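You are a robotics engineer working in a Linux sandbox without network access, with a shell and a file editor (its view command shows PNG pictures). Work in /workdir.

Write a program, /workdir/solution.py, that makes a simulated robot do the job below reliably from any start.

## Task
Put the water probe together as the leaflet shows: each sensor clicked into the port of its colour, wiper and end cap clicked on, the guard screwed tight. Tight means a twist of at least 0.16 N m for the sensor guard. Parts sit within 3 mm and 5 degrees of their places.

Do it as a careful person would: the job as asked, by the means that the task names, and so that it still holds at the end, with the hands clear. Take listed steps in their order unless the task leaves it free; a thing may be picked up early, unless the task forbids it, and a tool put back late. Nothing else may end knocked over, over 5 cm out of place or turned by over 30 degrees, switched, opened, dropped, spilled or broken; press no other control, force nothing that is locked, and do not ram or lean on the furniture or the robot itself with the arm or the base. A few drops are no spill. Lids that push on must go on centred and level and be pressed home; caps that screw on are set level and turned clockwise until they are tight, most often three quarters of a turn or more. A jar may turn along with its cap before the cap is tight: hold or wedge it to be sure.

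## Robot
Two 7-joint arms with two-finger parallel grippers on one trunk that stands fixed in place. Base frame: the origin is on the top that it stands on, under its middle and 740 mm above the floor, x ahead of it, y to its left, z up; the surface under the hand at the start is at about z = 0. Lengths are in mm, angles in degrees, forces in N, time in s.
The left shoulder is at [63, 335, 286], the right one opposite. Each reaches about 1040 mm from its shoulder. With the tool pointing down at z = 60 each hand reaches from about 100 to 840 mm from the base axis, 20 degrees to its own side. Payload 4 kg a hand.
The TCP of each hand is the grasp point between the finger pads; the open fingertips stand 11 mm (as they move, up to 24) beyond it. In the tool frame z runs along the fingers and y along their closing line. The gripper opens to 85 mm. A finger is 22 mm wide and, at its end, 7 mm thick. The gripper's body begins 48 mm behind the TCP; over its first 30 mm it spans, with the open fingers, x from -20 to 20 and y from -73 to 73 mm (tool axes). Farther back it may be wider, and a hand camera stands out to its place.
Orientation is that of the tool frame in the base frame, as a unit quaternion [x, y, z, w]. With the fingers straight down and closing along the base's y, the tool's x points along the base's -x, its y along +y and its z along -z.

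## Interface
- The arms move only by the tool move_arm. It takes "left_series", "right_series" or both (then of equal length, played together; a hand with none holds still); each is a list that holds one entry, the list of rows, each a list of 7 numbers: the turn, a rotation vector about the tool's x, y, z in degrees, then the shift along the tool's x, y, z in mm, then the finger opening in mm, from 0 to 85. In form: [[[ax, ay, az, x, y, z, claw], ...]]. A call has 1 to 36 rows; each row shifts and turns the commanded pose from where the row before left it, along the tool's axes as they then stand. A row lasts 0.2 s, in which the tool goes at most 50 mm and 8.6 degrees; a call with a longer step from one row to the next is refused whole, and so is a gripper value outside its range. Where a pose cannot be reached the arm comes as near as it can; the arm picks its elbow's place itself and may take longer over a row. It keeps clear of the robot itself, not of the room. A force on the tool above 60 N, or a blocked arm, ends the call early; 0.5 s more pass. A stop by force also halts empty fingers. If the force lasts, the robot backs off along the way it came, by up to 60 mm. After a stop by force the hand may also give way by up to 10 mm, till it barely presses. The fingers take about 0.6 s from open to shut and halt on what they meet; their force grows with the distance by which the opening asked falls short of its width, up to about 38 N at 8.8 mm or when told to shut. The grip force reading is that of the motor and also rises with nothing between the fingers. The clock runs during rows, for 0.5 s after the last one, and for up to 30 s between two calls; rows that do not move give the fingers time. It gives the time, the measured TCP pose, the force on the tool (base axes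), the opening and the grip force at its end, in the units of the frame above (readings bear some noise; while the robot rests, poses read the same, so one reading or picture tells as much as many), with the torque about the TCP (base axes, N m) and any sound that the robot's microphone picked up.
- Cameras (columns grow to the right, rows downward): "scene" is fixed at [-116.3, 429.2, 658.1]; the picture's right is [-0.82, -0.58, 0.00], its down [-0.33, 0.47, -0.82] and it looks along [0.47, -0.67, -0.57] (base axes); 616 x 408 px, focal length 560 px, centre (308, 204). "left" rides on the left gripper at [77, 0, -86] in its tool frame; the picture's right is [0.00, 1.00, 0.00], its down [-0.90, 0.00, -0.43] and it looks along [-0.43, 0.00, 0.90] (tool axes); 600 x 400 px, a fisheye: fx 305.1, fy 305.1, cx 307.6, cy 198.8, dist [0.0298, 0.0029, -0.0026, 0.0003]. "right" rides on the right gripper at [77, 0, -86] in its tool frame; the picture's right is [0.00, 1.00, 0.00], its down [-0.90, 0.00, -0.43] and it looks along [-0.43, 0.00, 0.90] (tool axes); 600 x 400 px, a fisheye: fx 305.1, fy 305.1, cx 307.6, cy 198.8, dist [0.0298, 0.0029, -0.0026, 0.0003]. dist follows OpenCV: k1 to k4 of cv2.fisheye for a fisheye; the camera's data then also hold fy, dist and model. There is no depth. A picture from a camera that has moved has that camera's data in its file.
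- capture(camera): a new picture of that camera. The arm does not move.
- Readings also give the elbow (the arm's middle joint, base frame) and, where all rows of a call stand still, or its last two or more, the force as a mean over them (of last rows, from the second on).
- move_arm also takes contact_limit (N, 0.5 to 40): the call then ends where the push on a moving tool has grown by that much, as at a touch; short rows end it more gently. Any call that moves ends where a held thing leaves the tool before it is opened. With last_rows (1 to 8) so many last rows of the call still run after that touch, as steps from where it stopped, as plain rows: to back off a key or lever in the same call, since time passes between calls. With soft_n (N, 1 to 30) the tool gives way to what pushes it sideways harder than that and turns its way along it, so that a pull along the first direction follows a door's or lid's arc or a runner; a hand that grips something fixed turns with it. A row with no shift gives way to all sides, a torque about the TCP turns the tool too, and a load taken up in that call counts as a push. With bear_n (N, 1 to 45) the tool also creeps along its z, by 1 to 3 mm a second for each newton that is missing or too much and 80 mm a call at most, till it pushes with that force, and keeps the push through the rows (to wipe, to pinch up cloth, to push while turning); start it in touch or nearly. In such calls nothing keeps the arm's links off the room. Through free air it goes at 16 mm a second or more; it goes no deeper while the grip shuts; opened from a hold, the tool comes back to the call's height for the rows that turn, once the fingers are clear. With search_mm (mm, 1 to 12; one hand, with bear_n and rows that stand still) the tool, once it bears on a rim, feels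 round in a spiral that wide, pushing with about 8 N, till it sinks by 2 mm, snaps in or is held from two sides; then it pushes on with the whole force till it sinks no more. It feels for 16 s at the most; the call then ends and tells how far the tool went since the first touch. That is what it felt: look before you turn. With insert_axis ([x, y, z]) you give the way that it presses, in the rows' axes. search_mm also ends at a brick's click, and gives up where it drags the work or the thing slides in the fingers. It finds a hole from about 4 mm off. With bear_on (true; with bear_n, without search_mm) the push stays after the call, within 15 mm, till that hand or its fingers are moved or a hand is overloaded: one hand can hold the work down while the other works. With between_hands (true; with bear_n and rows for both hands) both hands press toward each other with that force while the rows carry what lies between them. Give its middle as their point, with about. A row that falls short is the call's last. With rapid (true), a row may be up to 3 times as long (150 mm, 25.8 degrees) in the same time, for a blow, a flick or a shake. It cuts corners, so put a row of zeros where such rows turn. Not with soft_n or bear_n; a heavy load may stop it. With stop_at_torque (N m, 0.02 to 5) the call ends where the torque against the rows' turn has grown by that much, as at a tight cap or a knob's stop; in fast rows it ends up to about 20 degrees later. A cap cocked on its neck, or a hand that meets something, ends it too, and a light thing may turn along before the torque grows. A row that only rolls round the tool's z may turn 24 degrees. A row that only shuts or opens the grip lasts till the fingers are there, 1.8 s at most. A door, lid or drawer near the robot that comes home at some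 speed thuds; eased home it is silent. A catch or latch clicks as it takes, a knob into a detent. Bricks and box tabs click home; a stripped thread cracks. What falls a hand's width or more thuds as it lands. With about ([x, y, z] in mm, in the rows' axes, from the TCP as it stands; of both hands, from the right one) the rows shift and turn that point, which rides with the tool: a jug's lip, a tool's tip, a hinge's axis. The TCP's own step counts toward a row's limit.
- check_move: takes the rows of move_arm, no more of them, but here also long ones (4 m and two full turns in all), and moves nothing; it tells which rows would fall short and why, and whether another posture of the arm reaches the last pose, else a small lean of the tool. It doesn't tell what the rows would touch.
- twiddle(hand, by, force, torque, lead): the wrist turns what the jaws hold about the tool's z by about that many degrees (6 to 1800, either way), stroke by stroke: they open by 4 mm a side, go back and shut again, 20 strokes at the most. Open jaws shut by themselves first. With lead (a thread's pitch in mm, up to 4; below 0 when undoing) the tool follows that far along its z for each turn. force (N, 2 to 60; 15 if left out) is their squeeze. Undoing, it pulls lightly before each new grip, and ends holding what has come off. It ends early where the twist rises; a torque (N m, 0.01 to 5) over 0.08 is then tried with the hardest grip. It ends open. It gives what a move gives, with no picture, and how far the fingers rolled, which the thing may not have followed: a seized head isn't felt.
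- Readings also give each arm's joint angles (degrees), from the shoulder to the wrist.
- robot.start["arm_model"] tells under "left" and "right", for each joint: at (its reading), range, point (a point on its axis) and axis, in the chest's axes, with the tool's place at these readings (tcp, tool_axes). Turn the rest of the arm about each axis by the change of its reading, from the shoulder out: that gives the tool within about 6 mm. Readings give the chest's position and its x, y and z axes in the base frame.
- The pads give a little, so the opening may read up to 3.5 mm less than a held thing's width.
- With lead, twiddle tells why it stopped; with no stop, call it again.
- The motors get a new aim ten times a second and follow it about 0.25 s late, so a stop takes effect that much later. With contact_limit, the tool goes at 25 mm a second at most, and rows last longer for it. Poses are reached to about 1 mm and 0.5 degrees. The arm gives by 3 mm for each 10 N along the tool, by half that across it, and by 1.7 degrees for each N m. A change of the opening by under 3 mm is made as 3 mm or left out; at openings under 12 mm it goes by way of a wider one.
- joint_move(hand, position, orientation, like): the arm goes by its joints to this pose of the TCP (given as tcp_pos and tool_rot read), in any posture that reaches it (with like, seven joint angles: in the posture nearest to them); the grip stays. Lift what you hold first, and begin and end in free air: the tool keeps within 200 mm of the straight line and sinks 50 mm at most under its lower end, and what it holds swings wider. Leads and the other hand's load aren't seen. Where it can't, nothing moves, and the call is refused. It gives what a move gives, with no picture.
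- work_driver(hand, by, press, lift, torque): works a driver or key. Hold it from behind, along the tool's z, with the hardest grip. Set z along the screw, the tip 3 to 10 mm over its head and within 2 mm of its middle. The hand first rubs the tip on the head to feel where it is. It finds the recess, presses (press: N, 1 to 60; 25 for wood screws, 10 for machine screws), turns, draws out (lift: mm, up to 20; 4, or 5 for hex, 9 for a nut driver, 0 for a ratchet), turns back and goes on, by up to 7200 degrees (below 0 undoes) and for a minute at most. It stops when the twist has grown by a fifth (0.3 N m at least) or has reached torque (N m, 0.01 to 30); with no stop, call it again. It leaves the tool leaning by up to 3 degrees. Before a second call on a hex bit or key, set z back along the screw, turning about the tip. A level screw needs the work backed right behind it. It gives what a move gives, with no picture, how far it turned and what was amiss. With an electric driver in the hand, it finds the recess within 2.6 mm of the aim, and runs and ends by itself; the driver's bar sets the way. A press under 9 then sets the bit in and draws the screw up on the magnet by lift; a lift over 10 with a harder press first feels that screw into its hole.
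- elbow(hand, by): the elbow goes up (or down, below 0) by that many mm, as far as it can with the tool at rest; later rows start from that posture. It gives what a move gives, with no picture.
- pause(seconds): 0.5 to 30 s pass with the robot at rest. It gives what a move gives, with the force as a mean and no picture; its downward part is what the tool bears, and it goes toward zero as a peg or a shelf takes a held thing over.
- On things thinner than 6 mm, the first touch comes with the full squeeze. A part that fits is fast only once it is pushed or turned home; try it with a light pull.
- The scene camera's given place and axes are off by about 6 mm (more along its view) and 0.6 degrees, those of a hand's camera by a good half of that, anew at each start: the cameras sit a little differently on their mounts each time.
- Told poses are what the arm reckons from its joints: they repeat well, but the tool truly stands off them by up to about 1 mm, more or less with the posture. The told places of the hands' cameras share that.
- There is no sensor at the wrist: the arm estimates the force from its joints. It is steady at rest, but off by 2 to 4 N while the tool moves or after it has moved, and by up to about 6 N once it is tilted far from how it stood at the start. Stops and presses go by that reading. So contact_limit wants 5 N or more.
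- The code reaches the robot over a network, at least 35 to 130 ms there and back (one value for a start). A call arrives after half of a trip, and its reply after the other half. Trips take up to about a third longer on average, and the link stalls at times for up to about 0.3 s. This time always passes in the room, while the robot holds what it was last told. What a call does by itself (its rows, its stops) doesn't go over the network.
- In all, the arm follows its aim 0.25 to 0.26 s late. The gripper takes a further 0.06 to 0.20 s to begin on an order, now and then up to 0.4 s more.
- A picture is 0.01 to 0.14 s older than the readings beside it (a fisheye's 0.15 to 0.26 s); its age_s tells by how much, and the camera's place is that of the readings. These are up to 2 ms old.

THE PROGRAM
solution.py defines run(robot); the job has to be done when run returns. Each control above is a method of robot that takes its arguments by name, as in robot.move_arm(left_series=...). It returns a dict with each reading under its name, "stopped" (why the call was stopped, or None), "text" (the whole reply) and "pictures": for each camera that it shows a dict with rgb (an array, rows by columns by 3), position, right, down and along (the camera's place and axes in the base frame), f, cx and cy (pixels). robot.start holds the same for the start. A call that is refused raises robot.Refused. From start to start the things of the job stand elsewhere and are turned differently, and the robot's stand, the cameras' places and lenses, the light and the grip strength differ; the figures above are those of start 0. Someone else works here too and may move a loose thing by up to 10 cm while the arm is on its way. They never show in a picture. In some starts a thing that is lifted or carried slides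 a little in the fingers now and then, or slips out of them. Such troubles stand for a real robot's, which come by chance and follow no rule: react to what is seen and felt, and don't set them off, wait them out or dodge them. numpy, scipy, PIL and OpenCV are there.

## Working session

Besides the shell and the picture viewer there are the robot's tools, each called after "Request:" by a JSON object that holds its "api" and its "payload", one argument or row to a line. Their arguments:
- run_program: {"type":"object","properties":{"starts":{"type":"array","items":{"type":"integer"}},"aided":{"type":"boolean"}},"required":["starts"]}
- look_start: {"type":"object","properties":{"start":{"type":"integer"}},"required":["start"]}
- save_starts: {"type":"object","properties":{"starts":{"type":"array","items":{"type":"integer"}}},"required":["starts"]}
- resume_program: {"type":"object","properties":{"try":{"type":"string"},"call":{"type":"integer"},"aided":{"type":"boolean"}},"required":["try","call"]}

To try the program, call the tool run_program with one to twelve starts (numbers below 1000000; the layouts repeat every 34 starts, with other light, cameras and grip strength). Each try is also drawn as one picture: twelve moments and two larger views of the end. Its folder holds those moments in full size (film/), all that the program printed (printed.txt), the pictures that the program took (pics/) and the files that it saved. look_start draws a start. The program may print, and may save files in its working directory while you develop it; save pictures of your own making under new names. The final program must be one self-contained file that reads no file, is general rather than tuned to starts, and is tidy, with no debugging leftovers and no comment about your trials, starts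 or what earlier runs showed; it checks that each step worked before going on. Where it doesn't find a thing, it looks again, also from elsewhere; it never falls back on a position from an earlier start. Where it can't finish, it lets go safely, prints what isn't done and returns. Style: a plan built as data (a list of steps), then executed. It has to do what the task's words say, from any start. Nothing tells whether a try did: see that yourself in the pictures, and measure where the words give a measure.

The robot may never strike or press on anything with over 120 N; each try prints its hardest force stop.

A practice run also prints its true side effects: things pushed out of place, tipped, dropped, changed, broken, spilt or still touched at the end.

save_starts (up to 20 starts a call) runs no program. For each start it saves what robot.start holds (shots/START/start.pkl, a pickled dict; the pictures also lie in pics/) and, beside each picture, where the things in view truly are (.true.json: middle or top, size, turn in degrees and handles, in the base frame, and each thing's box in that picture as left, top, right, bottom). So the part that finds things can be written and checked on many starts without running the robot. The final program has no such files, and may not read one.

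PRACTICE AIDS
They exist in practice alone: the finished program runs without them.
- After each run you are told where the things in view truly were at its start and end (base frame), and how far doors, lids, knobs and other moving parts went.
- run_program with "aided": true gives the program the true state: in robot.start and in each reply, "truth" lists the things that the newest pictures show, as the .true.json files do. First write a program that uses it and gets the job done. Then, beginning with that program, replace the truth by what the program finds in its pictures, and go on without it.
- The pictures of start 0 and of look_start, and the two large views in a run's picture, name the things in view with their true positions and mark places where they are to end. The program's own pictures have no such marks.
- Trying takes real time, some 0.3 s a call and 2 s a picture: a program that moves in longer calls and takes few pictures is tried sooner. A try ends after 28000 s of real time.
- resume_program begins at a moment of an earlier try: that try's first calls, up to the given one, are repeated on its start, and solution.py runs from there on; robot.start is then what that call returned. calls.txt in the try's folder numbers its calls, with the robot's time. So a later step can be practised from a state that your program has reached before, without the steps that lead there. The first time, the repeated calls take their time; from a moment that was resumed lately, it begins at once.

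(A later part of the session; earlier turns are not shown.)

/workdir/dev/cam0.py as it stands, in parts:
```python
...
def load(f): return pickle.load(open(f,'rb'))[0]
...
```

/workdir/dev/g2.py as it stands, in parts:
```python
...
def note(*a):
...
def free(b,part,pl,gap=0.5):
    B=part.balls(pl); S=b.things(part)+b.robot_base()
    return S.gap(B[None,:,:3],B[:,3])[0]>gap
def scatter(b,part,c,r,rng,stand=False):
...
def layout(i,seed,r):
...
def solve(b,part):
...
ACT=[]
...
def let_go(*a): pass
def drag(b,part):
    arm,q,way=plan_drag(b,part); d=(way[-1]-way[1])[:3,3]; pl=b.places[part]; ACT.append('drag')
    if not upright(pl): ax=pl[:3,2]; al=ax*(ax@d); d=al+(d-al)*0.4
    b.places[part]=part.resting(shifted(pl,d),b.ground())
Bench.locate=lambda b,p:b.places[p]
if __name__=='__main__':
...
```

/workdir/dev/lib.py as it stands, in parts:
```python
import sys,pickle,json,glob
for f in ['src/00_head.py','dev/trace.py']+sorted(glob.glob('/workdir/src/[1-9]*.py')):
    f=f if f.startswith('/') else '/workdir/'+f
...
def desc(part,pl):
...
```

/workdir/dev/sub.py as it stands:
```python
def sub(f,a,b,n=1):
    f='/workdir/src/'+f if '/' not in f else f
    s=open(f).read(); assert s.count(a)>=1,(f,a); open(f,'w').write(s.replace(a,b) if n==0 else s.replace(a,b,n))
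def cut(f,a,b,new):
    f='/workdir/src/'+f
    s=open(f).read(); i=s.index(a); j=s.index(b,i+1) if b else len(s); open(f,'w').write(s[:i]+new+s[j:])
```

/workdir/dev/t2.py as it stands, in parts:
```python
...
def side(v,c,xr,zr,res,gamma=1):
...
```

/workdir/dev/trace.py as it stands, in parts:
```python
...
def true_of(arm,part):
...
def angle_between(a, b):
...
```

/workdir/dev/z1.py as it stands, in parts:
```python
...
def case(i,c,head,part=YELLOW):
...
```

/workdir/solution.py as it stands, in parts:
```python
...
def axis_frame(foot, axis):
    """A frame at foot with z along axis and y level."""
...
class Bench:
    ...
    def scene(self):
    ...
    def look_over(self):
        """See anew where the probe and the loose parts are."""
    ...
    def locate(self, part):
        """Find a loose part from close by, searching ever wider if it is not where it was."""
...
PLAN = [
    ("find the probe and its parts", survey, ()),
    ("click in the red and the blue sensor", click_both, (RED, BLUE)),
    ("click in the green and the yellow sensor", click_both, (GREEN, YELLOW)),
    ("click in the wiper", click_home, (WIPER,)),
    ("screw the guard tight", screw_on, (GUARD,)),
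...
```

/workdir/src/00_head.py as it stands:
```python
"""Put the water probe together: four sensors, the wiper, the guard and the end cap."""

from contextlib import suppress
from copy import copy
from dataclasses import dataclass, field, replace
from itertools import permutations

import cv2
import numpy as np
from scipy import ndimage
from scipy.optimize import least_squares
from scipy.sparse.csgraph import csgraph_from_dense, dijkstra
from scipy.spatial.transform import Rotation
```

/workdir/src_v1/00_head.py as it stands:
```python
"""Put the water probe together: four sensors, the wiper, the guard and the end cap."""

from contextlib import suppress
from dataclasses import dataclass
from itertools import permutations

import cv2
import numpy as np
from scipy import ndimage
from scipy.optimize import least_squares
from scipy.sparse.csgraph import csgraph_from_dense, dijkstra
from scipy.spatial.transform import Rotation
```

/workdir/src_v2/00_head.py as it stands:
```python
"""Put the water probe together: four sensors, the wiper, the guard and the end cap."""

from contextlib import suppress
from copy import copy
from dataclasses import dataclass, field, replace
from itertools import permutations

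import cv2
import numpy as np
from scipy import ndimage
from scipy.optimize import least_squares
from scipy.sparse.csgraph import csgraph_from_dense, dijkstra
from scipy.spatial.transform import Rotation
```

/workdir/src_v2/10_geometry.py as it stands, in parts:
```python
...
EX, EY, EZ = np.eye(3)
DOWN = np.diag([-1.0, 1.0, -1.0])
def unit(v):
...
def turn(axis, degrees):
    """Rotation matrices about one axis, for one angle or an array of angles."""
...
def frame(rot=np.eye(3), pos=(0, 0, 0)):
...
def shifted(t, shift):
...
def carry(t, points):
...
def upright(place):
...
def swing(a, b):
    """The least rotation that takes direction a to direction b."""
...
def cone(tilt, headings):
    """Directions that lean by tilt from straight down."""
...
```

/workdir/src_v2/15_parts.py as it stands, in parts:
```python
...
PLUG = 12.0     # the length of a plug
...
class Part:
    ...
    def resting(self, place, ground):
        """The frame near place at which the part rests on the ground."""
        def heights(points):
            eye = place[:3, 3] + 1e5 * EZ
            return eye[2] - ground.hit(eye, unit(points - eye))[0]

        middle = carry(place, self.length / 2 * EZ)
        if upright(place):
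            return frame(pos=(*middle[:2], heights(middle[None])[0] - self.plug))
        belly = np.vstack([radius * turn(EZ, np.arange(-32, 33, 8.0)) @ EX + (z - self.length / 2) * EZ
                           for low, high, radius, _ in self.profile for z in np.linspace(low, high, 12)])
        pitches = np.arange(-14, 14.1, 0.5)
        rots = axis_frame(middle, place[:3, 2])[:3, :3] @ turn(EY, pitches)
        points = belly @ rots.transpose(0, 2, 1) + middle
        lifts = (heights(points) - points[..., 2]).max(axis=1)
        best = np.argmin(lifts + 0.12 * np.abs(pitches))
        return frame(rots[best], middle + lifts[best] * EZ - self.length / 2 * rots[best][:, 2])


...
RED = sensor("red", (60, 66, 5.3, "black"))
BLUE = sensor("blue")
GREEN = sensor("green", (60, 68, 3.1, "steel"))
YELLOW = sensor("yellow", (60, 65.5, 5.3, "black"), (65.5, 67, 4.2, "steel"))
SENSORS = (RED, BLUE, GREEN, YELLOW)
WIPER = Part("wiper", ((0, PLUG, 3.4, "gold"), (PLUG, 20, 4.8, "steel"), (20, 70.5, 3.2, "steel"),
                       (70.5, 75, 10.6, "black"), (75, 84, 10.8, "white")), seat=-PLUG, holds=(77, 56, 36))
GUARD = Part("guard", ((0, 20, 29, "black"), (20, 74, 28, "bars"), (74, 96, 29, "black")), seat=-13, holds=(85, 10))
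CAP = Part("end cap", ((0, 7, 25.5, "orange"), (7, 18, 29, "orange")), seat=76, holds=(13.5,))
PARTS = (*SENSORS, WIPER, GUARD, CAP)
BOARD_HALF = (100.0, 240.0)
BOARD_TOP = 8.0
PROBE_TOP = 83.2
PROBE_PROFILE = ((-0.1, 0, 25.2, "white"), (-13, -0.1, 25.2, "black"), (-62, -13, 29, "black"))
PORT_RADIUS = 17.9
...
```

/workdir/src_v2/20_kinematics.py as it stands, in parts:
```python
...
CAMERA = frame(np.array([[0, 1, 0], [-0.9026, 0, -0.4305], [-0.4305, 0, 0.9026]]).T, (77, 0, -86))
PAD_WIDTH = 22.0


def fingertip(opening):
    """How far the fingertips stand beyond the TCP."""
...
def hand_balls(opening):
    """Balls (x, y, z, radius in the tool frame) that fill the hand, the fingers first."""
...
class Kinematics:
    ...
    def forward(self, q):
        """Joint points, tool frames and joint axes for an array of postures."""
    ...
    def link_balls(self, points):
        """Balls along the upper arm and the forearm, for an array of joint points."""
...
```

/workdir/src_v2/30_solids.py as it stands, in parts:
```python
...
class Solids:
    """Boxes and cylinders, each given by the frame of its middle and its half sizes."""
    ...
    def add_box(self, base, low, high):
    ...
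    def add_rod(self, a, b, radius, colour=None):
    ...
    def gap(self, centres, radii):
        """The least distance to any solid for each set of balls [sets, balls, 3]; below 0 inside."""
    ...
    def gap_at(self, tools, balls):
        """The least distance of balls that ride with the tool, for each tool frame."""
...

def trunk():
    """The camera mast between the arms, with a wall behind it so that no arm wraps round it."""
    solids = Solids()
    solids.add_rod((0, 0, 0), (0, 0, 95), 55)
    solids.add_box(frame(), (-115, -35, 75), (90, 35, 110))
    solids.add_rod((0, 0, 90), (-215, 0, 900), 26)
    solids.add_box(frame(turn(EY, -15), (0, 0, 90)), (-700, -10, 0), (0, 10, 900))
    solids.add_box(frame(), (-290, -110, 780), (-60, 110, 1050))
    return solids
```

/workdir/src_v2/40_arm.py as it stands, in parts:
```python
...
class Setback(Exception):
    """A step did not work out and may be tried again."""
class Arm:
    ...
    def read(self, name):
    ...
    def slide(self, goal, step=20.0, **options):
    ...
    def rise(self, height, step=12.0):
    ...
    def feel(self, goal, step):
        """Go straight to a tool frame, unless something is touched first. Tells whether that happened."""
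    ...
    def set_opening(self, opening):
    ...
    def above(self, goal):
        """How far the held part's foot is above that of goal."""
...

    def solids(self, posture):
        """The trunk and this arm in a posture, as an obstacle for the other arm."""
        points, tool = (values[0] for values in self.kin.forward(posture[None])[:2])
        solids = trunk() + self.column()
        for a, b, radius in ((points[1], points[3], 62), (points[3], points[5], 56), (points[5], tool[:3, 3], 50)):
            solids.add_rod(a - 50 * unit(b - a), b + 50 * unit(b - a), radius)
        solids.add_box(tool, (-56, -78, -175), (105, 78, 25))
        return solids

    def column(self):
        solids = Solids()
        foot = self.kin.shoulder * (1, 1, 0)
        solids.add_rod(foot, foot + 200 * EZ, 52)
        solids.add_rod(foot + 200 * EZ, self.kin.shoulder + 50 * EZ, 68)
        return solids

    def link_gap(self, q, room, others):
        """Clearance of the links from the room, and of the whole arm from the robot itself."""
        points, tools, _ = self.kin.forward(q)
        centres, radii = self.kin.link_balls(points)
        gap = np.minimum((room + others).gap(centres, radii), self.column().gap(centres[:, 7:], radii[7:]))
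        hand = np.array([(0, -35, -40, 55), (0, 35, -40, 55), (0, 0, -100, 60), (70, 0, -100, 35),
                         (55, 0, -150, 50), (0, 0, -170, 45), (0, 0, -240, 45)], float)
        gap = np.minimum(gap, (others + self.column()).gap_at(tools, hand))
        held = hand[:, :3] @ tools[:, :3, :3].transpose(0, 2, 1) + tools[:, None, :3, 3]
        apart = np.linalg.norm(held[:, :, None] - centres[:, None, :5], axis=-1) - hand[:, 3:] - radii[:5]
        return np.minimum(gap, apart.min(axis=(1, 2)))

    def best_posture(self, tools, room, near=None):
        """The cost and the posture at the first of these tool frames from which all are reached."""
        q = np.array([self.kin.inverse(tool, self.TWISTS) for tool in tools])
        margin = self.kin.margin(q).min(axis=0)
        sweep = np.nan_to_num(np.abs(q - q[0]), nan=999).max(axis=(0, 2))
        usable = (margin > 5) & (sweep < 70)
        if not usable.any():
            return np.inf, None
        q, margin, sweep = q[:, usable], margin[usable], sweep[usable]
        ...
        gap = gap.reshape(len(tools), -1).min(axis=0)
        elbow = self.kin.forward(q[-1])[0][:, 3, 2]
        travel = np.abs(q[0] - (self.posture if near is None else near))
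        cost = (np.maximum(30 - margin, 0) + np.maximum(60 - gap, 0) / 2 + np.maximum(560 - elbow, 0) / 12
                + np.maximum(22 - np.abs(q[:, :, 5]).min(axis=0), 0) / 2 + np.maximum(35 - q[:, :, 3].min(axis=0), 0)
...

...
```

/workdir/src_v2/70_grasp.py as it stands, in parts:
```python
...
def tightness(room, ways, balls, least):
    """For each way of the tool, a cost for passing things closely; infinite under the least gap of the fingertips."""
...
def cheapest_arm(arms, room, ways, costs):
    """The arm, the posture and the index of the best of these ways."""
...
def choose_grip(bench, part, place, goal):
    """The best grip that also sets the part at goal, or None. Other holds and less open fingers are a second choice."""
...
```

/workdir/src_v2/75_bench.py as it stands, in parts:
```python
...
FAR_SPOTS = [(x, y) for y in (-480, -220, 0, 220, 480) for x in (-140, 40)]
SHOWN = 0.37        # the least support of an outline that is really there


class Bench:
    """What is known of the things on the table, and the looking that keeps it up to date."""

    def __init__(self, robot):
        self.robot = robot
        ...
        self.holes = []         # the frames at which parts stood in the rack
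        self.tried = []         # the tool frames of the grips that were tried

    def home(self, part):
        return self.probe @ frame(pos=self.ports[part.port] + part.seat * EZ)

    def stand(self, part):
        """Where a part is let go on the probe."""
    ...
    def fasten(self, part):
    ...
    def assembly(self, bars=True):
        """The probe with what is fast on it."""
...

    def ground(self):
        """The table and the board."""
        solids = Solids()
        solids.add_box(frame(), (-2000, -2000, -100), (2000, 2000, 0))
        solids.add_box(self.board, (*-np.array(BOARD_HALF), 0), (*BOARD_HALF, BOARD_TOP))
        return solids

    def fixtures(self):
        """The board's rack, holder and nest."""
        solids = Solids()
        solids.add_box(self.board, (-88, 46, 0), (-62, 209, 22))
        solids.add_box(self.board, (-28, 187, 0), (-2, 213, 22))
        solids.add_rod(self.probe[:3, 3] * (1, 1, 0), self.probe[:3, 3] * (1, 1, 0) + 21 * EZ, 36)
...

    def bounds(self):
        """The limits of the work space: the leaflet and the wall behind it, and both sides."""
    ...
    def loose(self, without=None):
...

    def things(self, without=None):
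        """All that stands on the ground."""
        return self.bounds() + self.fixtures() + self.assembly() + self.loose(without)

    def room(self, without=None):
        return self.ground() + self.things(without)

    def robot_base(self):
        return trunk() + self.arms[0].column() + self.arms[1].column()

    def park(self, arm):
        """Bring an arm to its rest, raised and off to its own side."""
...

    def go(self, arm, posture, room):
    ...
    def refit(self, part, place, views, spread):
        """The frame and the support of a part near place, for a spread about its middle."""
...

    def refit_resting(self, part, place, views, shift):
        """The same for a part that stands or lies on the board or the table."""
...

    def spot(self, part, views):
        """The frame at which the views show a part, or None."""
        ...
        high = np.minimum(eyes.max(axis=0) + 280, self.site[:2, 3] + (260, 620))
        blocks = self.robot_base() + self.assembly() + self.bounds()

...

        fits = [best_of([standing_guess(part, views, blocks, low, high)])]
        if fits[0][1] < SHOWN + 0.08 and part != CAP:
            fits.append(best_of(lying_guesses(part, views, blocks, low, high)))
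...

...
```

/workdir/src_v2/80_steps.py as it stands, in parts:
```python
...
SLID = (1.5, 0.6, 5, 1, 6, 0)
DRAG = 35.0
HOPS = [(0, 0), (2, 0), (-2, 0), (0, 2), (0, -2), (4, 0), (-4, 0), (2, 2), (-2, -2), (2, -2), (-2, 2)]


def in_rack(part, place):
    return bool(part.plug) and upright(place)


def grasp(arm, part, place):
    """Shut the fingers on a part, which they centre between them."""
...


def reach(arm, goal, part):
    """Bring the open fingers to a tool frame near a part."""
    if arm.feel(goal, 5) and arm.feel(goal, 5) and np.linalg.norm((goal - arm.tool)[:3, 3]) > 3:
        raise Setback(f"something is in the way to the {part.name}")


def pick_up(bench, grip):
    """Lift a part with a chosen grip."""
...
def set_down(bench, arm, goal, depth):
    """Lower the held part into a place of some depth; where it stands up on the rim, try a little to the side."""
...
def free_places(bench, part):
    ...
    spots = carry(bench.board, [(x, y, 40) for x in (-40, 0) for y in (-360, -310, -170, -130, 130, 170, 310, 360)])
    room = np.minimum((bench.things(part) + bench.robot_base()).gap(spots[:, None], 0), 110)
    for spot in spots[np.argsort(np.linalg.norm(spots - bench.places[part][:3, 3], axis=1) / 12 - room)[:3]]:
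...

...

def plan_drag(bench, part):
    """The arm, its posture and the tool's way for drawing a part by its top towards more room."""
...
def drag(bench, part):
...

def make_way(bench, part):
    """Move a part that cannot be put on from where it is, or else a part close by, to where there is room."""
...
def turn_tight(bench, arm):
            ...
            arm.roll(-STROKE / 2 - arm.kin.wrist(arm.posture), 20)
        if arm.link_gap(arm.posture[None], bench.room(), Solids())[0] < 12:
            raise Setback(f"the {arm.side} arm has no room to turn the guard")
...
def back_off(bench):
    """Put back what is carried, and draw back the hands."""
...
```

```bash
cd /workdir && export OMP_NUM_THREADS=1 && cat > dev/e1.py <<'E'
exec(open('dev/sub.py').read())
# --- hand against the robot's base
sub('20_kinematics.py','PAD_WIDTH = 22.0\n','''PAD_WIDTH = 22.0
ROUGH_HAND = np.array([(0, -35, -40, 55), (0, 35, -40, 55), (0, 0, -100, 60), (70, 0, -100, 35),
                       (55, 0, -150, 50), (0, 0, -170, 45), (0, 0, -240, 45)], float)      # balls round the hand
''')
cut('40_arm.py','    def solids(self, posture):','    def best_posture','''    def solids(self, posture):
        """This arm in a posture, as an obstacle for the other arm."""
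        points, tool = (values[0] for values in self.kin.forward(posture[None])[:2])
        solids = Solids()
        solids.add_rod(points[1], points[3] + 50 * unit(points[3] - points[1]), 62)
        for a, b, radius in ((points[3], points[5], 56), (points[5], tool[:3, 3], 50)):
            solids.add_rod(a - 50 * unit(b - a), b + 50 * unit(b - a), radius)
        solids.add_box(tool, (-56, -78, -175), (105, 78, 25))
        return solids

    def base(self):
        """The trunk, and the columns on which the arms stand."""
        solids = trunk()
        for shoulder in (self.kin.shoulder, self.other.kin.shoulder):
            foot = shoulder * (1, 1, 0)
            solids.add_rod(foot, foot + 200 * EZ, 48)
            solids.add_rod(foot + 200 * EZ, shoulder + 50 * EZ, 65)
        return solids

    def link_gap(self, q, room, other):
        """Clearance of the links from the room and the other arm, and of the hand from both arms."""
        points, tools, _ = self.kin.forward(q)
        centres, radii = self.kin.link_balls(points)
        hand = ROUGH_HAND[:, :3] @ tools[:, :3, :3].transpose(0, 2, 1) + tools[:, None, :3, 3]
        apart = np.linalg.norm(hand[:, :, None] - centres[:, None, :5], axis=-1) - ROUGH_HAND[:, 3:] - radii[:5]
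        return np.min([room.gap(centres[:, 4:], radii[4:]), other.gap(centres, radii),
                       other.gap(hand, ROUGH_HAND[:, 3]), apart.min(axis=(1, 2))], axis=0)

''')
sub('40_arm.py','''        elbow = self.kin.forward(q[-1])[0][:, 3, 2]
''','''        space = np.minimum(gap, self.base().gap_at(tools, ROUGH_HAND).min())
        elbow = self.kin.forward(q[-1])[0][:, 3, 2]
''')
sub('40_arm.py','np.maximum(60 - gap, 0) / 2','np.maximum(60 - space, 0) / 2')
cut('75_bench.py','    def things(self','    def park','''    def things(self, without=None):
        """All that stands on the ground, but for the moving part of the robot."""
        return self.arms[0].base() + self.bounds() + self.fixtures() + self.assembly() + self.loose(without)

    def room(self, without=None):
        return self.ground() + self.things(without)

''')
sub('75_bench.py','self.robot_base() + self.assembly()','self.arms[0].base() + self.assembly()')
sub('80_steps.py','(bench.things(part) + bench.robot_base()).gap','bench.things(part).gap')
sub('80_steps.py','arm.link_gap(arm.posture[None], bench.room(), Solids())','arm.link_gap(arm.posture[None], bench.ground() + bench.bounds(), Solids())')

# --- ways of resting
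sub('15_parts.py',"heights(middle[None])[0] - self.plug))","heights(middle[None])[0]))")
sub('15_parts.py',"np.arange(-14, 14.1, 0.5)","np.arange(-24, 24.1, 0.5)")
sub('15_parts.py',"BOARD_TOP = 8.0\n","BOARD_TOP = 8.0\nRACK_TOP = 22.0\n")
cut('75_bench.py','    def ground(self):','    def fixtures','''    def ground(self):
        """The table and the board."""
        solids = table()
        solids.add_box(self.board, (*-np.array(BOARD_HALF), 0), (*BOARD_HALF, BOARD_TOP))
        return solids

''')
sub('75_bench.py','(-62, 209, 22)','(-62, 209, RACK_TOP)'); sub('75_bench.py','(-2, 213, 22)','(-2, 213, RACK_TOP)')
sub('30_solids.py','def trunk():','''def table():
    solids = Solids()
    solids.add_box(frame(), (-2000, -2000, -100), (2000, 2000, 0))
    return solids


def trunk():''')
cut('75_bench.py','    def refit_resting','    def spot(self','''    def rests(self, part, place):
        """The frames at which a part near place may rest on the table, the board or its rack; the nearest first."""
        solid, options = self.ground() + self.fixtures(), []
        for ground in (solid, self.ground(), table()):
            rest = part.resting(place, ground)
            balls = part.balls(rest)
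            fresh = all(np.abs(rest - other).max() > 1 for other in options)
            if fresh and (not options or solid.gap(balls[None, :, :3], balls[:, 3])[0] > -4):
                options.append(rest)
        if in_rack(part, shifted(options[0], -PLUG * EZ)):
            options.append(shifted(options[0], -PLUG * EZ))
        return sorted(options, key=lambda rest: np.abs(carry(rest - place, [0 * EZ, part.length * EZ])[:, 2]).sum())

    def refit_resting(self, part, place, views, shift):
        """The same for a part at rest. Only several views can tell what it rests on."""
        stages = [(shift, shift, 0.2, 0.3, 0.3, 0)] if upright(place) else [(0.2, shift, shift, shift, 0.3, 0)]
        if len(views) > 1 and not upright(place):
            stages.insert(0, (2, shift, shift, shift, 3, 0))
        for spread in stages:
            fits = []
            for rest in self.rests(part, place):
                if not fits or len(views) > 1 and fits[0][1] < CLEAR:
                    fits.append(self.refit(part, rest, views, spread))
            place, support = max(fits, key=lambda result: result[1])
        return place, support

''')
sub('75_bench.py','''SHOWN = 0.37        # the least support of an outline that is really there
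''','''SHOWN = 0.37        # the least support of an outline that is really there
CLEAR = 0.45        # the support beyond which no better place is looked for


def in_rack(part, place):
    return bool(part.plug) and upright(place) and abs(place[2, 3] + PLUG - RACK_TOP) < 1
''')
sub('75_bench.py','fits[0][1] < SHOWN + 0.08','fits[0][1] < CLEAR')
cut('80_steps.py','def in_rack','def grasp','')

# --- pushing
sub('80_steps.py','DRAG = 35.0\n','')
cut('80_steps.py','def plan_drag','def make_way','''def push_ways(bench, part, shift):
    """Ways on which shut fingertips come down behind a loose part and push it by shift, and their costs."""
    balls, ahead = part.balls(bench.places[part]), unit(shift)
    middle = carry(bench.places[part], part.length / 2 * EZ) * (1, 1, 0)
    in_line = balls[np.abs((balls[:, :3] - middle) @ np.cross(EZ, ahead)) < PAD_WIDTH / 2 + balls[:, 3]]
    rear = middle + ahead * ((in_line[:, :3] - middle) @ ahead - in_line[:, 3]).min()
    floors = [z for z in (0, BOARD_TOP) if z + 3 < (in_line[:, 2] + in_line[:, 3]).max()]
    corners = np.array([(x * PAD_WIDTH / 2, y * 7, fingertip(0)) for x in (-1, 1) for y in (-1, 1)])
    heading = np.degrees(np.arctan2(ahead[1], ahead[0]))
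    ways, costs = [], []
    for axis in (-EZ, *np.vstack([cone(tilt, heading + np.arange(0, 360, 30)) for tilt in (18, 32, 45)])):
        for yaw in heading + np.arange(0, 360, 45) if axis @ ahead > -0.33 else ():
            rot = swing(-EZ, axis) @ turn(EZ, yaw) @ DOWN
            tips = corners @ rot.T
            lowest = np.average(tips, axis=0, weights=np.exp(-tips[:, 2] / 3))
            lowest += ahead * ((tips - lowest) @ ahead).max() + EZ * (tips[:, 2].min() - lowest[2])
            for floor in floors:
                start = frame(rot, rear - 6 * ahead + (floor + 1.5) * EZ - lowest)
                ways.append([shifted(start, move) for move in (-40 * axis, -15 * axis, 0, shift / 2, shift + 6 * ahead)])
                costs.append(40 * np.hypot(*axis[:2]) + 15 * abs(np.sin(np.radians(2 * (yaw - heading)))) + 2 * floor)
    ways, hand = np.array(ways), hand_balls(0)
    return ways, (np.array(costs) + tightness(bench.room(part), ways, hand, 0.8)
                  + tightness(part.solids(bench.places[part]), ways[:, :3], hand, 1.5))


def push_options(bench, part):
    """Shifts, along or across a part's axis, for which its way is free; the most promising first."""
    place, things = bench.places[part], bench.things(part)
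    balls = part.balls(place)
    if (balls[:, 2] - balls[:, 3]).max() < BOARD_TOP - 1:
        things.boxes.append(bench.ground().boxes[1])
    headings = np.arange(0, 360, 45.0 if upright(place) else 90.0)
    options = []
    for ahead in turn(EZ, headings) @ (EX if upright(place) else unit(place[:3, 2] * (1, 1, 0))):
        for distance in (25, 50, 85, 125):
            gaps = things.gap(balls[:, :3] + np.linspace(0, distance, 11)[:, None, None] * ahead, balls[:, 3])
            goal = part.resting(shifted(place, distance * ahead), bench.ground())
            middle = carry(goal, part.length / 2 * EZ)
            if gaps.min() > min(gaps[0], 0) - 2 and middle[0] > 30:
                room = 2 * min(gaps[-1], 30) + min(things.gap((middle + 90 * EZ)[None, None], 0)[0], 100)
                again = sum(np.linalg.norm(middle - other) < 15 for other in bench.pushed)
                cost = distance / 5 + 4 * max(place[2, 3] - goal[2, 3], 0) + 60 * again - room
                options.append((cost, distance * ahead, goal))
    return [option[1:] for option in sorted(options, key=lambda option: option[0])]


def plan_push(bench, part):
    """The arm, its posture, the tool's way and the goal of a push: one that brings a grip, or else most room."""
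    plans = []
    for shift, goal in push_options(bench, part):
        with suppress(Setback):
            ways, costs = push_ways(bench, part, shift)
            arm, posture, index = cheapest_arm(bench.arms, bench.room(part), ways, costs)
            plans.append((arm, posture, ways[index], goal))
            if len(plans) > 6 or choose_grip(bench, part, goal, bench.stand(part)):
                return plans[-1 if len(plans) <= 6 else 0]
    if not plans:
        raise Setback(f"the {part.name} is shut in")
    return plans[0]


def push(bench, part):
    arm, posture, way, goal = plan_push(bench, part)
    bench.pushed.append(carry(goal, part.length / 2 * EZ))
    arm.set_opening(0)
    bench.go(arm, posture, bench.room())
    if arm.feel(way[2], 4):
        arm.rise(1.5)
    note("push", arm.side, arm.tool[:3, 3] - way[2][:3, 3], arm.tool[:3, 2], way[-1][:3, 3] - way[2][:3, 3], true_of(arm, part))  # DEV
    start = arm.tool
    arm.slide(shifted(start, way[-1][:3, 3] - way[2][:3, 3]), 4, contact_limit=12)
    bench.places[part] = part.resting(shifted(bench.places[part], (arm.tool - start)[:3, 3]), bench.ground())
    arm.slide(shifted(arm.tool, 5 * unit((start - way[-1])[:3, 3]) - 40 * start[:3, 2]), 10)
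    note("pushed", carry(goal, part.length / 2 * EZ), true_of(arm, part))  # DEV


''')
sub('80_steps.py','    drag(bench, part)','    push(bench, part)')
sub('75_bench.py','''were tried

''','''were tried
        self.pushed = []        # the points to which parts were to be pushed

''')
E
python dev/e1.py && dev/build.sh && python - <<'E'
s=open('/workdir/dev/g2.py').read()
i=s.index('def drag(b,part):'); j=s.index('Bench.locate')
s=s[:i]+'''def push(b,part):
    arm,q,way,goal=plan_push(b,part); d=(way[-1]-way[2])[:3,3]; pl=b.places[part]
    ACT.append(f"push{arm.side[0]}{'A' if abs(unit(d)@pl[:3,2])>.7 else 'X'}{np.linalg.norm(d)-6:.0f}L{angle_between(way[0][:3,2],-EZ):.0f}")
    b.pushed.append(carry(goal,part.length/2*EZ)); b.places[part]=goal
'''+s[j:]
open('/workdir/dev/g2.py','w').write(s)
E
cat > dev/z3.py <<'E'
exec(open('dev/z1.py').read().split("if __name__")[0])
def let_go(b,arm,goal):
    nm=ACT[-1][2:]; p=[p for p in PARTS if p.name[:3]==nm][0]; b.places[p]=goal; ACT[-1]+=('(hole)' if upright(goal) and p.plug else '')
if __name__=='__main__':
  for i,c,h in ((16,(151,220),217),(17,(160,336),73),(17,(122,336),90),(17,(180,336),90),(17,(180,200),270),(17,(150,336),0),(17,(150,336),180),(17,(231.5,360),90),(16,(144,282),100)):
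    t0=time.process_time(); b=case(i,c,h); print(i,c,h,solve(b,YELLOW),f'{time.process_time()-t0:.0f}s',flush=True)
E
python dev/z3.py; python dev/final.py
```

```text
1996 lines; long: 1
unused: []
leftovers: []Traceback (most recent call last):
  File "/workdir/dev/z3.py", line 1, in <module>
    exec(open('dev/z1.py').read().split("if __name__")[0])
    ~~~~^^^^^^^^^^^^^^^^^^^^^^^^^^^^^^^^^^^^^^^^^^^^^^^^^^
  File "<string>", line 1
    src=open('dev/g2.py').read().split("
                                       ^
SyntaxError: unterminated string literal (detected at line 1)
```

```bash
cd /workdir && export OMP_NUM_THREADS=1 && sed -i '1s/.*/exec(open("dev\/z1.py").read().split("\\nif __name__")[0])/' dev/z3.py && head -2 dev/z3.py && timeout 560 python dev/z3.py
```

```text
exec(open("dev/z1.py").read().split("\nif __name__")[0])
def let_go(b,arm,goal):Traceback (most recent call last):
  File "/workdir/dev/z3.py", line 6, in <module>
    t0=time.process_time(); b=case(i,c,h); print(i,c,h,solve(b,YELLOW),f'{time.process_time()-t0:.0f}s',flush=True)
                              ~~~~^^^^^^^
  File "<string>", line 3, in case
  File "<string>", line 24, in layout
  File "<string>", line 15, in scatter
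  File "<string>", line 9, in free
AttributeError: 'Bench' object has no attribute 'robot_base'
```

```bash
cd /workdir && export OMP_NUM_THREADS=1 && sed -i 's/+b.robot_base()//' dev/g2.py && timeout 560 python dev/z3.py
```

```text
16 (151, 220) 217 r134 5s
17 (160, 336) 73 pushrA125L32>mvyel>l124 74s
17 (122, 336) 90 pushlA125L45>l162 14s
17 (180, 336) 90 pushlA125L32>pushrX25L18>mvyel>l124 108s
17 (180, 200) 270 pushrX25L18>l148 17s
17 (150, 336) 0 mvyel(hole)>r78 18s
17 (150, 336) 180 pushrX125L18>mvyel>l124 78s
17 (231.5, 360) 90 FAIL(the yellow sensor is shut in) 8s
16 (144, 282) 100 pushlA125L32>r170 29s
```

```bash
cd /workdir && export OMP_NUM_THREADS=1 && cat > dev/e2.py <<'E'
exec(open('dev/sub.py').read())
cut('80_steps.py','def push_ways','def push_options','''def push_ways(bench, part, shift):
    """Ways on which shut fingertips come down behind a loose part and push it by shift, and their costs."""
    balls, ahead = part.balls(bench.places[part]), unit(shift)
    middle, aside = carry(bench.places[part], part.length / 2 * EZ) * (1, 1, 0), np.cross(EZ, ahead)
    in_line = balls[np.abs((balls[:, :3] - middle) @ aside) < PAD_WIDTH / 2 + balls[:, 3]]
    rear = middle + ahead * (((in_line[:, :3] - middle) @ ahead - in_line[:, 3]).min() - RUN_UP)
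    starts = [(rear + offset * aside + (floor + 1.5) * EZ, 3 * abs(offset) + 2 * floor) for offset in (0, -6, 6)
              for floor in (0, BOARD_TOP) if floor + 3 < (in_line[:, 2] + in_line[:, 3]).max()]
    corners = np.array([(x * PAD_WIDTH / 2, y * 7, fingertip(0)) for x in (-1, 1) for y in (-1, 1)])
    heading = np.degrees(np.arctan2(ahead[1], ahead[0]))
    axes = np.vstack([-EZ] + [cone(tilt, heading + np.arange(0, 360, 30)) for tilt in (18, 32, 45)])
    ways, costs = [], []
    for axis, yaw in product(axes[axes @ ahead > -0.33], range(0, 360, 45)):
        rot = swing(-EZ, axis) @ turn(EZ, heading + yaw) @ DOWN
        tips = corners @ rot.T
        lowest = np.average(tips, axis=0, weights=np.exp(-tips[:, 2] / 3))
        edge = lowest + ahead * ((tips - lowest) @ ahead).max() + EZ * (tips[:, 2].min() - lowest[2])
        for start, cost in starts:
            moves = (-40 * axis, -15 * axis, 0, shift / 2, shift + RUN_UP * ahead)
            ways.append([frame(rot, start - edge + move) for move in moves])
            costs.append(cost + 40 * np.hypot(*axis[:2]) + yaw % 90 / 3)
    ways, hand = np.array(ways), hand_balls(0)
    costs += tightness(part.solids(bench.places[part]), ways[:, :3], hand, 1.5)
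    return ways, costs + tightness(bench.room(part), ways, hand, 0.8)


''')
sub('80_steps.py','''            if len(plans) > 6 or choose_grip(bench, part, goal, bench.stand(part)):
                return plans[-1 if len(plans) <= 6 else 0]
''','''            if choose_grip(bench, part, goal, bench.stand(part)):
                return plans[-1]
''')
sub('80_steps.py','HOPS =','RUN_UP = 6.0                            # how far behind a part a push begins\nHOPS =')
sub('00_head.py','import permutations','import permutations, product')
E
python dev/e2.py && cat > dev/z4.py <<'E'
exec(open("dev/z3.py").read().split("\nif __name__")[0])
def land(b,part,rng):
    c=carry(b.board,(-75,127,0)) if part in SENSORS and rng.random()<.6 else b.probe[:3,3]
    while True:
        pl=scatter(b,part,c,160,rng,part==CAP)
        if abs(pl[2,2])<0.2 or part==CAP: break
    if part in SENSORS or part==GUARD:
        d=np.cross(EZ,unit(pl[:3,2]*(1,1,0)))*rng.choice([-1,1])
        for _ in range(int(rng.uniform(0,100))):
            nx=part.resting(shifted(pl,d),b.ground())
            if not free(b,part,nx,0) or nx[2,3]>pl[2,3]+1 or carry(nx,part.length/2*EZ)[0]<0: break
            B=part.balls(nx)
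            if b.ground().gap(B[None,:,:3],B[:,3])[0]<-0.5 and nx[2,3]>pl[2,3]-1 and (B[:,2]-B[:,3]).max()<7: break
            pl=nx
    return pl
if __name__=='__main__':
  for seed in eval(sys.argv[1]):
    b,rng=layout(seed%34,seed,5); t0=time.process_time()
    victim=[RED,BLUE,GREEN,YELLOW,GREEN,YELLOW,WIPER,WIPER,GUARD,CAP][seed%10]
    for part in PARTS:
        if part in SENSORS: b.holes.append(b.places[part])
        if part==victim: break
        b.fasten(part)
    b.places[part]=land(b,part,rng); d=desc(part,b.places[part])
    r=solve(b,part)
    print(seed,b.probe[1,3],part.name[:3],d.split('foot')[0],d.split('] ')[-1],r,f'{time.process_time()-t0:.0f}s',flush=True)
E
(python dev/z4.py "range(0,200,2)" > /tmp/z4a.txt 2>&1 &) ; (python dev/z4.py "range(1,200,2)" > /tmp/z4b.txt 2>&1 &); sleep 570; cat /tmp/z4a.txt /tmp/z4b.txt | sort -n
```

```text
0 -170.0 red c[393.7 -20.4   8.6]  tilt82.5 head-97.3 pushlA125L32>pushrA50L18>pushlX25L32>r104 73s
1 230.0 blu c[191.8 189.6  13.9]  tilt90.0 head-165.2 l100 3s
2 180.0 gre c[244.8 293.8  13.9]  tilt90.0 head-114.1 r130 5s
3 -170.0 yel c[ 230.  -207.    13.9]  tilt90.0 head-94.4 l180 4s
4 30.0 gre c[295.9 199.7  13.9]  tilt90.0 head-25.6 r116 6s
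5 230.0 yel c[182.7 220.2  10.3]  tilt78.0 head84.4 mvyel>l125 55s
6 30.0 wip c[301.  -99.1  15.8]  tilt84.5 head17.3 r91 2s
7 130.0 wip c[147.  155.5   7.8]  tilt84.5 head109.1 r113 6s
8 230.0 gua c[169.7 291.1  29. ]  tilt90.0 head92.1 r187h10 5s
9 130.0 end c[343.2 160.9  17. ]  tilt0.0 head0.0 l58 1s
10 -170.0 red c[163.9  81.1   5.9]  tilt90.0 head-10.9 r112 5s
11 -170.0 blu c[204.4  54.   13.9]  tilt90.0 head49.7 l80 2s
12 -170.0 gre c[133.  -44.7   5.9]  tilt90.0 head-26.1 l135 4s
13 130.0 yel c[182.2 150.2  13.7]  tilt89.0 head42.1 r161h36 7s
14 30.0 gre c[ 78.1 114.4   5.9]  tilt90.0 head151.7 r137 5s
15 -170.0 yel c[290.5 -37.1  13.9]  tilt90.0 head6.6 r109 2s
16 130.0 wip c[313.9 179.9  15.8]  tilt84.5 head138.5 r93 2s
17 230.0 wip c[355.6 278.5  15.8]  tilt84.5 head-0.8 mvwip>l70 14s
18 230.0 gua c[316.5 278.6  37. ]  tilt90.0 head112.9 l49 3s
19 30.0 end c[135.2  87.7   9. ]  tilt0.0 head0.0 r55 3s
20 230.0 red c[219.4 173.7  13.9]  tilt90.0 head97.4 r157h36 5s
21 230.0 blu c[324.9 322.9  13.9]  tilt90.0 head-118.1 l126 5s
22 230.0 gre c[152.6 271.    5.9]  tilt90.0 head18.1 r136 5s
23 230.0 yel c[184.3 226.6  13.6]  tilt92.0 head-113.9 mvyel(hole)>r78 21s
24 -170.0 gre c[356.2 -15.2  13.9]  tilt90.0 head-70.9 l208h22 4s
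25 30.0 yel c[101.2  97.3   5.9]  tilt90.0 head-75.6 r225 6s
26 230.0 wip c[311.9 309.2  15.8]  tilt84.5 head-177.6 l132 5s
27 30.0 wip c[353.9 -33.4  15.8]  tilt84.5 head10.6 mvwip>l102 9s
28 230.0 gua c[334.  281.4  37. ]  tilt90.0 head-95.5 r89h10 3s
29 -170.0 end c[ 178.8 -254.9    9. ]  tilt0.0 head0.0 l59 2s
30 -170.0 red c[108.2 108.8   5.9]  tilt90.0 head172.4 r139 6s
31 30.0 blu c[287.2 114.4  13.9]  tilt90.0 head152.8 r121 6s
32 -170.0 gre c[316.5 -58.6  13.9]  tilt90.0 head147.0 l93 2s
33 130.0 yel c[ 80.7 215.5   5.9]  tilt90.0 head144.4 mvyel>r126 116s
34 -170.0 gre c[378.  -48.7  13.9]  tilt90.0 head-143.6 l101 1s
35 230.0 yel c[381.9 267.6  13.9]  tilt90.0 head-115.7 FAIL(the yellow sensor is shut in) 9s
36 180.0 wip c[186.  125.4  15.8]  tilt84.5 head-23.6 mvgua>r98 19s
37 -170.0 wip c[275.7 -58.2  15.8]  tilt84.5 head46.5 l73 2s
38 30.0 gua c[249.6 -44.3  37. ]  tilt90.0 head123.9 r107h10 5s
39 230.0 end c[196.4  99.9  17. ]  tilt0.0 head0.0 r35 2s
40 30.0 red c[322.  116.4  13.9]  tilt90.0 head19.3 r182 5s
41 130.0 blu c[168.9 131.1   9. ]  tilt80.0 head-50.0 l109 2s
42 230.0 gre c[183.4 132.6  10.4]  tilt78.0 head-87.1 r178n 4s
43 130.0 yel c[ 75.8 168.9   5.9]  tilt90.0 head174.8 r134 6s
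44 -170.0 gre c[ 376.8 -181.4   13.9]  tilt90.0 head148.1 l150 4s
45 -170.0 yel c[  93.3 -148.     5.9]  tilt90.0 head-57.6 l172 6s
46 -170.0 wip c[ 288.8 -285.6   15.8]  tilt84.5 head23.9 r94 2s
47 130.0 wip c[152.3  87.9   7.8]  tilt84.5 head-64.2 l157 6s
48 30.0 gua c[313.3 135.5  37. ]  tilt90.0 head37.8 l72 3s
49 -170.0 end c[ 334.2 -117.4   17. ]  tilt0.0 head0.0 r46 2s
50 130.0 red c[261.6 263.   13.9]  tilt90.0 head143.0 r211h22 4s
51 230.0 blu c[235.7 303.3  13.9]  tilt90.0 head-75.3 FAIL(the blue sensor is shut in) 8s
52 230.0 gre c[136.8 299.5   5.9]  tilt90.0 head-80.3 r121 4s
53 30.0 yel c[131.  156.6   5.9]  tilt90.0 head-69.4 r116 6s
54 230.0 gre c[141.4 249.7   5.9]  tilt90.0 head-103.8 r108 1s
55 230.0 yel c[150.9 450.2   5.9]  tilt90.0 head-143.3 pushlX125L32>l196 42s
56 230.0 wip c[340.2 164.   15.8]  tilt84.5 head22.9 r117 6s
57 230.0 wip c[288.  176.9  15.8]  tilt84.5 head-14.6 r95 1s
58 -170.0 gua c[ 289.2 -310.5   37. ]  tilt90.0 head78.6 l72 4s
59 30.0 end c[253.6 -35.7  17. ]  tilt0.0 head0.0 l54 3s
60 230.0 red c[226.9 270.1  13.9]  tilt90.0 head-142.8 pushrA85L18>r110 10s
61 30.0 blu c[391.4 -98.8  12.9]  tilt85.0 head-111.5 FAIL(the blue sensor is shut in) 8s
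62 230.0 gre c[165.2 305.9   8.8]  tilt96.5 head155.8 pushrX125L18>r164 17s
63 -170.0 yel c[168.  -59.2   9.7]  tilt79.5 head28.1 r100 2s
64 -170.0 gre c[305.7 -59.   13.9]  tilt90.0 head-14.4 l114 6s
65 30.0 yel c[104.8 204.4   5.9]  tilt90.0 head134.9 pushrA25L32>r255h22 155s
66 -170.0 wip c[ 333.8 -209.9   15.8]  tilt84.5 head-75.0 r131n 6s
67 130.0 wip c[241.8 -22.   15.8]  tilt84.5 head121.8 l90 2s
68 -170.0 gua c[ 370.5 -168.6   37. ]  tilt90.0 head110.1 r72 2s
69 230.0 end c[237.6 109.   17. ]  tilt0.0 head0.0 r29 1s
70 180.0 red c[140.8 123.3  13.9]  tilt90.0 head-114.5 r184n 4s
72 30.0 gre c[103.3 265.9   5.9]  tilt90.0 head-176.9 pushrX85L32>r118 19s
74 30.0 gre c[153.5  41.    5.9]  tilt90.0 head-13.7 r143 5s
76 230.0 wip c[363.9 155.4  15.8]  tilt84.5 head141.3 mvwip>l51 10s
78 -170.0 gua c[ 247.5 -238.8   37. ]  tilt90.0 head-53.9 r46 3s
80 -170.0 red c[ 291.3 -294.7   13.9]  tilt90.0 head47.1 l94 2s
82 30.0 gre c[307.3 -75.1  13.9]  tilt90.0 head49.6 r144 6s
84 130.0 gre c[221.1 -27.5  13.9]  tilt90.0 head-23.5 mvgua>r86 18s
86 230.0 wip c[162.  123.   11.7]  tilt78.5 head-47.8 r66 3s
88 230.0 gua c[162.9 167.   31.1]  tilt87.5 head75.7 l100 3s
90 230.0 red c[111.2 311.1   5.9]  tilt90.0 head-112.1 pushrA50L45>pushlX25L45>pushlA25L45>pushrA25L18>pushrA125L32>FAIL 96s
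92 -170.0 gre c[ 320.5 -159.8   13.9]  tilt90.0 head-41.6 l168 4s
94 230.0 gre c[302.  474.   12.5]  tilt94.5 head170.5 l121 6s
96 230.0 wip c[287.9 374.6  15.8]  tilt84.5 head-66.6 l68 2s
98 -170.0 gua c[ 181.6 -328.9   35.3]  tilt95.0 head-153.2 r164 9s
100 -170.0 red c[ 159.3 -140.6    6.6]  tilt88.0 head-144.0 l91 2s
102 -170.0 gre c[301.9  22.3  13.9]  tilt90.0 head72.1 l121 4s
104 180.0 gre c[105.6 127.3   9.1]  tilt81.5 head-157.6 r126 7s
```

```bash
cd /workdir && export OMP_NUM_THREADS=1 && pkill -f z4.py; cat /tmp/z4a.txt /tmp/z4b.txt | sort -n | awk '$1>70' | grep -i "push\|FAIL"; cat > dev/e3.py <<'E'
exec(open('dev/sub.py').read())
cut('80_steps.py','def push_ways','def push_options','''def push_strokes(part, place, shift):
    """The strokes of a fingertip's front edge that move a loose part by shift: where each starts, its way and cost,
    and whether it rolls the part from above."""
    balls, ahead = part.balls(place), unit(shift)
    middle, aside = carry(place, part.length / 2 * EZ), np.cross(EZ, ahead)
    balls = balls[np.abs((balls[:, :3] - middle) @ aside) < PAD_WIDTH / 2 + balls[:, 3]]
    rear = middle * (1, 1, 0) + ahead * (((balls[:, :3] - middle) @ ahead - balls[:, 3]).min() - RUN_UP)
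    strokes = [(rear + offset * aside + (floor + 1.5) * EZ, shift + RUN_UP * ahead, 3 * abs(offset) + floor, False)
               for offset in (0, -6, 6) for floor in (0, BOARD_TOP, RACK_TOP)
               if floor + 3 < (balls[:, 2] + balls[:, 3]).max()]
    if part in SENSORS and abs(ahead @ place[:3, 2]) < 0.1 and np.linalg.norm(shift) < 15:
        top = middle + (part.width / 2 - 1.2) * EZ
        strokes += [(top + lead * ahead, 2 * shift, 2 * lead, True) for lead in (4, 9, 14, 18)]
    return strokes


def push_ways(bench, part, shift):
    """Ways on which shut fingertips come down at a loose part and move it by shift, and their costs."""
    corners = np.array([(x * PAD_WIDTH / 2, y * 7, fingertip(0)) for x in (-1, 1) for y in (-1, 1)])
    strokes, ahead = push_strokes(part, bench.places[part], shift), unit(shift)
    heading = np.degrees(np.arctan2(ahead[1], ahead[0]))
    axes = np.vstack([-EZ] + [cone(tilt, heading + np.arange(0, 360, 30)) for tilt in (18, 32, 45)])
    ways, costs = [], []
    for axis, yaw in product(axes[axes @ ahead > -0.33], range(0, 360, 45)):
        rot = swing(-EZ, axis) @ turn(EZ, heading + yaw) @ DOWN
        tips = corners @ rot.T
        lowest = np.average(tips, axis=0, weights=np.exp(-tips[:, 2] / 3))
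        edge = lowest + ahead * ((tips - lowest) @ ahead).max() + EZ * (tips[:, 2].min() - lowest[2])
        for start, way, cost, rolls in strokes:
            if not rolls or abs(axis @ ahead) < 0.05 and yaw % 180 == 0:
                ways.append([frame(rot, start - edge + move) for move in (-40 * axis, -10 * axis, 0, way / 2, way)])
                costs.append(cost + 40 * np.hypot(*axis[:2]) + yaw % 90 / 3)
    ways, hand = np.array(ways), hand_balls(0)
    costs += tightness(part.solids(bench.places[part]), ways[:, :2], hand, 1.5)
    return ways, costs + tightness(bench.room(part), ways, hand, 0.8)


''')
sub('80_steps.py','(25, 50, 85, 125)','(12, 25, 50, 85, 125)')
cut('80_steps.py','def push(bench','def make_way','''def push(bench, part):
    arm, posture, way, goal = plan_push(bench, part)
    bench.pushed.append(carry(goal, part.length / 2 * EZ))
    arm.set_opening(0)
    bench.go(arm, posture, bench.room())
    reach(arm, way[2], part)
    note("push", arm.side, arm.tool[:3, 3] - way[2][:3, 3], arm.tool[:3, 2], way[-1][:3, 3] - way[2][:3, 3], true_of(arm, part))  # DEV
    arm.slide(way[-1], 4, contact_limit=12)
    bench.places[part] = goal
    arm.slide(shifted(arm.tool, (way[0] - way[2])[:3, 3] + 3 * unit((way[2] - way[-1])[:3, 3])), 10)
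    note("pushed", carry(goal, part.length / 2 * EZ), true_of(arm, part))  # DEV


''')
sub('80_steps.py','''    if arm.feel(goal, 5) and arm.feel(goal, 5) and np.linalg.norm((goal - arm.tool)[:3, 3]) > 3:
''','''    if arm.feel(goal, 5):
        arm.feel(goal, 5)
    if np.linalg.norm((goal - arm.tool)[:3, 3]) > 3.5:
''')
sub('80_steps.py','"""Bring the open fingers to a tool frame near a part."""','"""Bring the fingers to a tool frame near a part."""')
E
python dev/e3.py && sed -i "s/{np.linalg.norm(d)-6:.0f}/{np.linalg.norm((goal-pl)[:2,3]):.0f}z{way[2][2,3]+way[2][2,2]*23.7:.0f}/" dev/g2.py && (python dev/z4.py "[35,51,61,90,0]" > /tmp/z4a.txt 2>&1 &) ; timeout 500 python dev/z3.py; sleep 30; cat /tmp/z4a.txt; python - <<'E'
import re,glob,numpy as np
# how far from its goal a reach ends in the logs (moves with contact limit, not stopped)
E
```

```text
72 30.0 gre c[103.3 265.9   5.9]  tilt90.0 head-176.9 pushrX85L32>r118 19s
90 230.0 red c[111.2 311.1   5.9]  tilt90.0 head-112.1 pushrA50L45>pushlX25L45>pushlA25L45>pushrA25L18>pushrA125L32>FAIL 96s
106 30.0 wip c[378.5 -64.3  15.8]  tilt84.5 head89.6 pushlA25L18>mvend>pushlA25L18>pushlA25L18>pushlA25L32>FAIL 156s
16 (151, 220) 217 r134 5s
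17 (160, 336) 73 pushlA125z16L32>l145 69s
17 (122, 336) 90 pushlA125z9L45>l162 16s
17 (180, 336) 90 pushlX12z16L45>pushlA125z16L32>l175n 90s
17 (180, 200) 270 pushrX25z13L18>l148 16s
17 (150, 336) 0 mvyel(hole)>r78 17s
17 (150, 336) 180 pushrX125z12L18>mvyel>l124 97s
17 (231.5, 360) 90 pushlA126z13L18>l128 24s
16 (144, 282) 100 pushlA125z15L32>r170 29s
35 230.0 yel c[381.9 267.6  13.9]  tilt90.0 head-115.7 pushrX12z21L18>pushlX25z14L18>l163 34s
51 230.0 blu c[235.7 303.3  13.9]  tilt90.0 head-75.3 FAIL(the blue sensor is shut in) 8s
61 30.0 blu c[391.4 -98.8  12.9]  tilt85.0 head-111.5 FAIL(the blue sensor is shut in) 8s
90 230.0 red c[111.2 311.1   5.9]  tilt90.0 head-112.1 pushrA50z10L45>pushlX25z11L45>pushlA25z18L45>pushrA25z13L18>pushrA125z15L32>FAIL 146s
0 -170.0 red c[393.7 -20.4   8.6]  tilt82.5 head-97.3 pushlA125z16L32>pushrA50z14L18>pushlX25z16L32>r104 91s
```

```bash
cd /workdir && export OMP_NUM_THREADS=1 && cat > dev/e4.py <<'E'
exec(open('dev/sub.py').read())
cut('80_steps.py','    strokes = [(rear','        top = middle','''    across = abs(ahead @ place[:3, 2]) < 0.5
    highest = (balls[:, 2] + balls[:, 3]).max() if across else middle[2]
    strokes = [(rear + offset * aside + (floor + 1.5) * EZ, shift + RUN_UP * ahead, 3 * abs(offset) + floor, False)
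               for offset in (0, -6, 6) for floor in (0, BOARD_TOP, RACK_TOP) if floor + 3 < highest]
    if part in SENSORS and across and np.linalg.norm(shift) < 15:
''')
E
python dev/e4.py && cat > dev/x_push.py <<'E'

def lay(bench, part, centre, head, shifts=(), stand=False):
    global push_options
    bench.locate(part)
    solid = bench.ground() + bench.fixtures()
    if stand: goal = part.resting(frame(pos=(*centre[:2], 30)), solid)
    else:
        a = turn(EZ, head) @ EX; goal = part.resting(axis_frame(np.array([*centre[:2], 30.]) - part.length / 2 * a, a), solid)
    if not stand and goal[2, 3] > 18: goal = shifted(goal, 1.5 * EZ)
    grip = choose_grip(bench, part, bench.places[part], goal)
    if not grip: print("NO GRIP to lay", part.name); return
    pick_up(bench, grip); set_down(bench, grip.arm, goal, 0); let_go(bench, grip.arm, goal)
    real = push_options
    for shift in shifts:
        bench.locate(part); pl = bench.places[part]; shift = np.array([*shift, 0.])
        a = unit(pl[:3, 2] * (1, 1, 0)); dirs = np.array([a, -a, np.cross(EZ, a), -np.cross(EZ, a)])
        shift = dirs[np.argmax(dirs @ shift)] * np.linalg.norm(shift)
        push_options = lambda b, p: [(shift, p.resting(shifted(pl, shift), b.ground()))]
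        try: push(bench, part)
        finally: push_options = real
    bench.scene(); print("LAID", part.name, true_of(bench.arms[0], part)); note("LAID", part.name, true_of(bench.arms[0], part))
    bench.places.pop(part, None)

def setup(bench):
    y = round(bench.probe[1, 3] / 10) * 10; B = lambda x, dy: carry(bench.board, (x, dy, 0))
    jobs = {230: [(YELLOW, (150, 150), 90, [(0, 100), (0, 80)]), (GREEN, B(-30, 120), 90, [(-26, 0)])],
            130: [(YELLOW, (150, 60), 90, [(31, 0)]), (GREEN, B(-75, 150), 0, (), True)],
            30: [(YELLOW, B(-45, 105), 0), (GREEN, B(20, -120), 90, [(70, 0)])],
            -170: [(YELLOW, B(0, 130), 0, (), True), (GREEN, (150, -220), 270, [(0, -110), (-25, 0)])]}[y]
    for job in jobs:
        try: lay(bench, *job)
        except Setback as e: print("setup setback", e); back_off(bench)
    bench.look_over()
PLAN.insert(2, ("set up", setup, ()))
PLAN[4:] = PLAN[-1:]
E
cat src/00_head.py dev/trace.py src/[1-9]*.py dev/x_push.py > solution.py; python - <<'E'
import json
for i in range(34):
    for c in ('left','right','scene'):
        p=[t for t in json.load(open(f'/workdir/shots/{1020+i}/pics/000_{c}.true.json'))['things'] if t['name']=='probe body']
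        if p: print(i,int(p[0]['centre'][1]),end='; '); break
E
```

```text
0 -170; 1 230; 2 180; 3 -170; 4 30; 5 230; 6 30; 7 130; 8 230; 9 130; 10 -170; 11 -170; 12 -170; 13 130; 14 30; 15 -170; 16 130; 17 230; 18 230; 19 30; 20 230; 21 230; 22 230; 23 230; 24 -170; 25 30; 26 230; 27 30; 28 230; 29 -170; 30 -170; 31 30; 32 -170; 33 130; 
```

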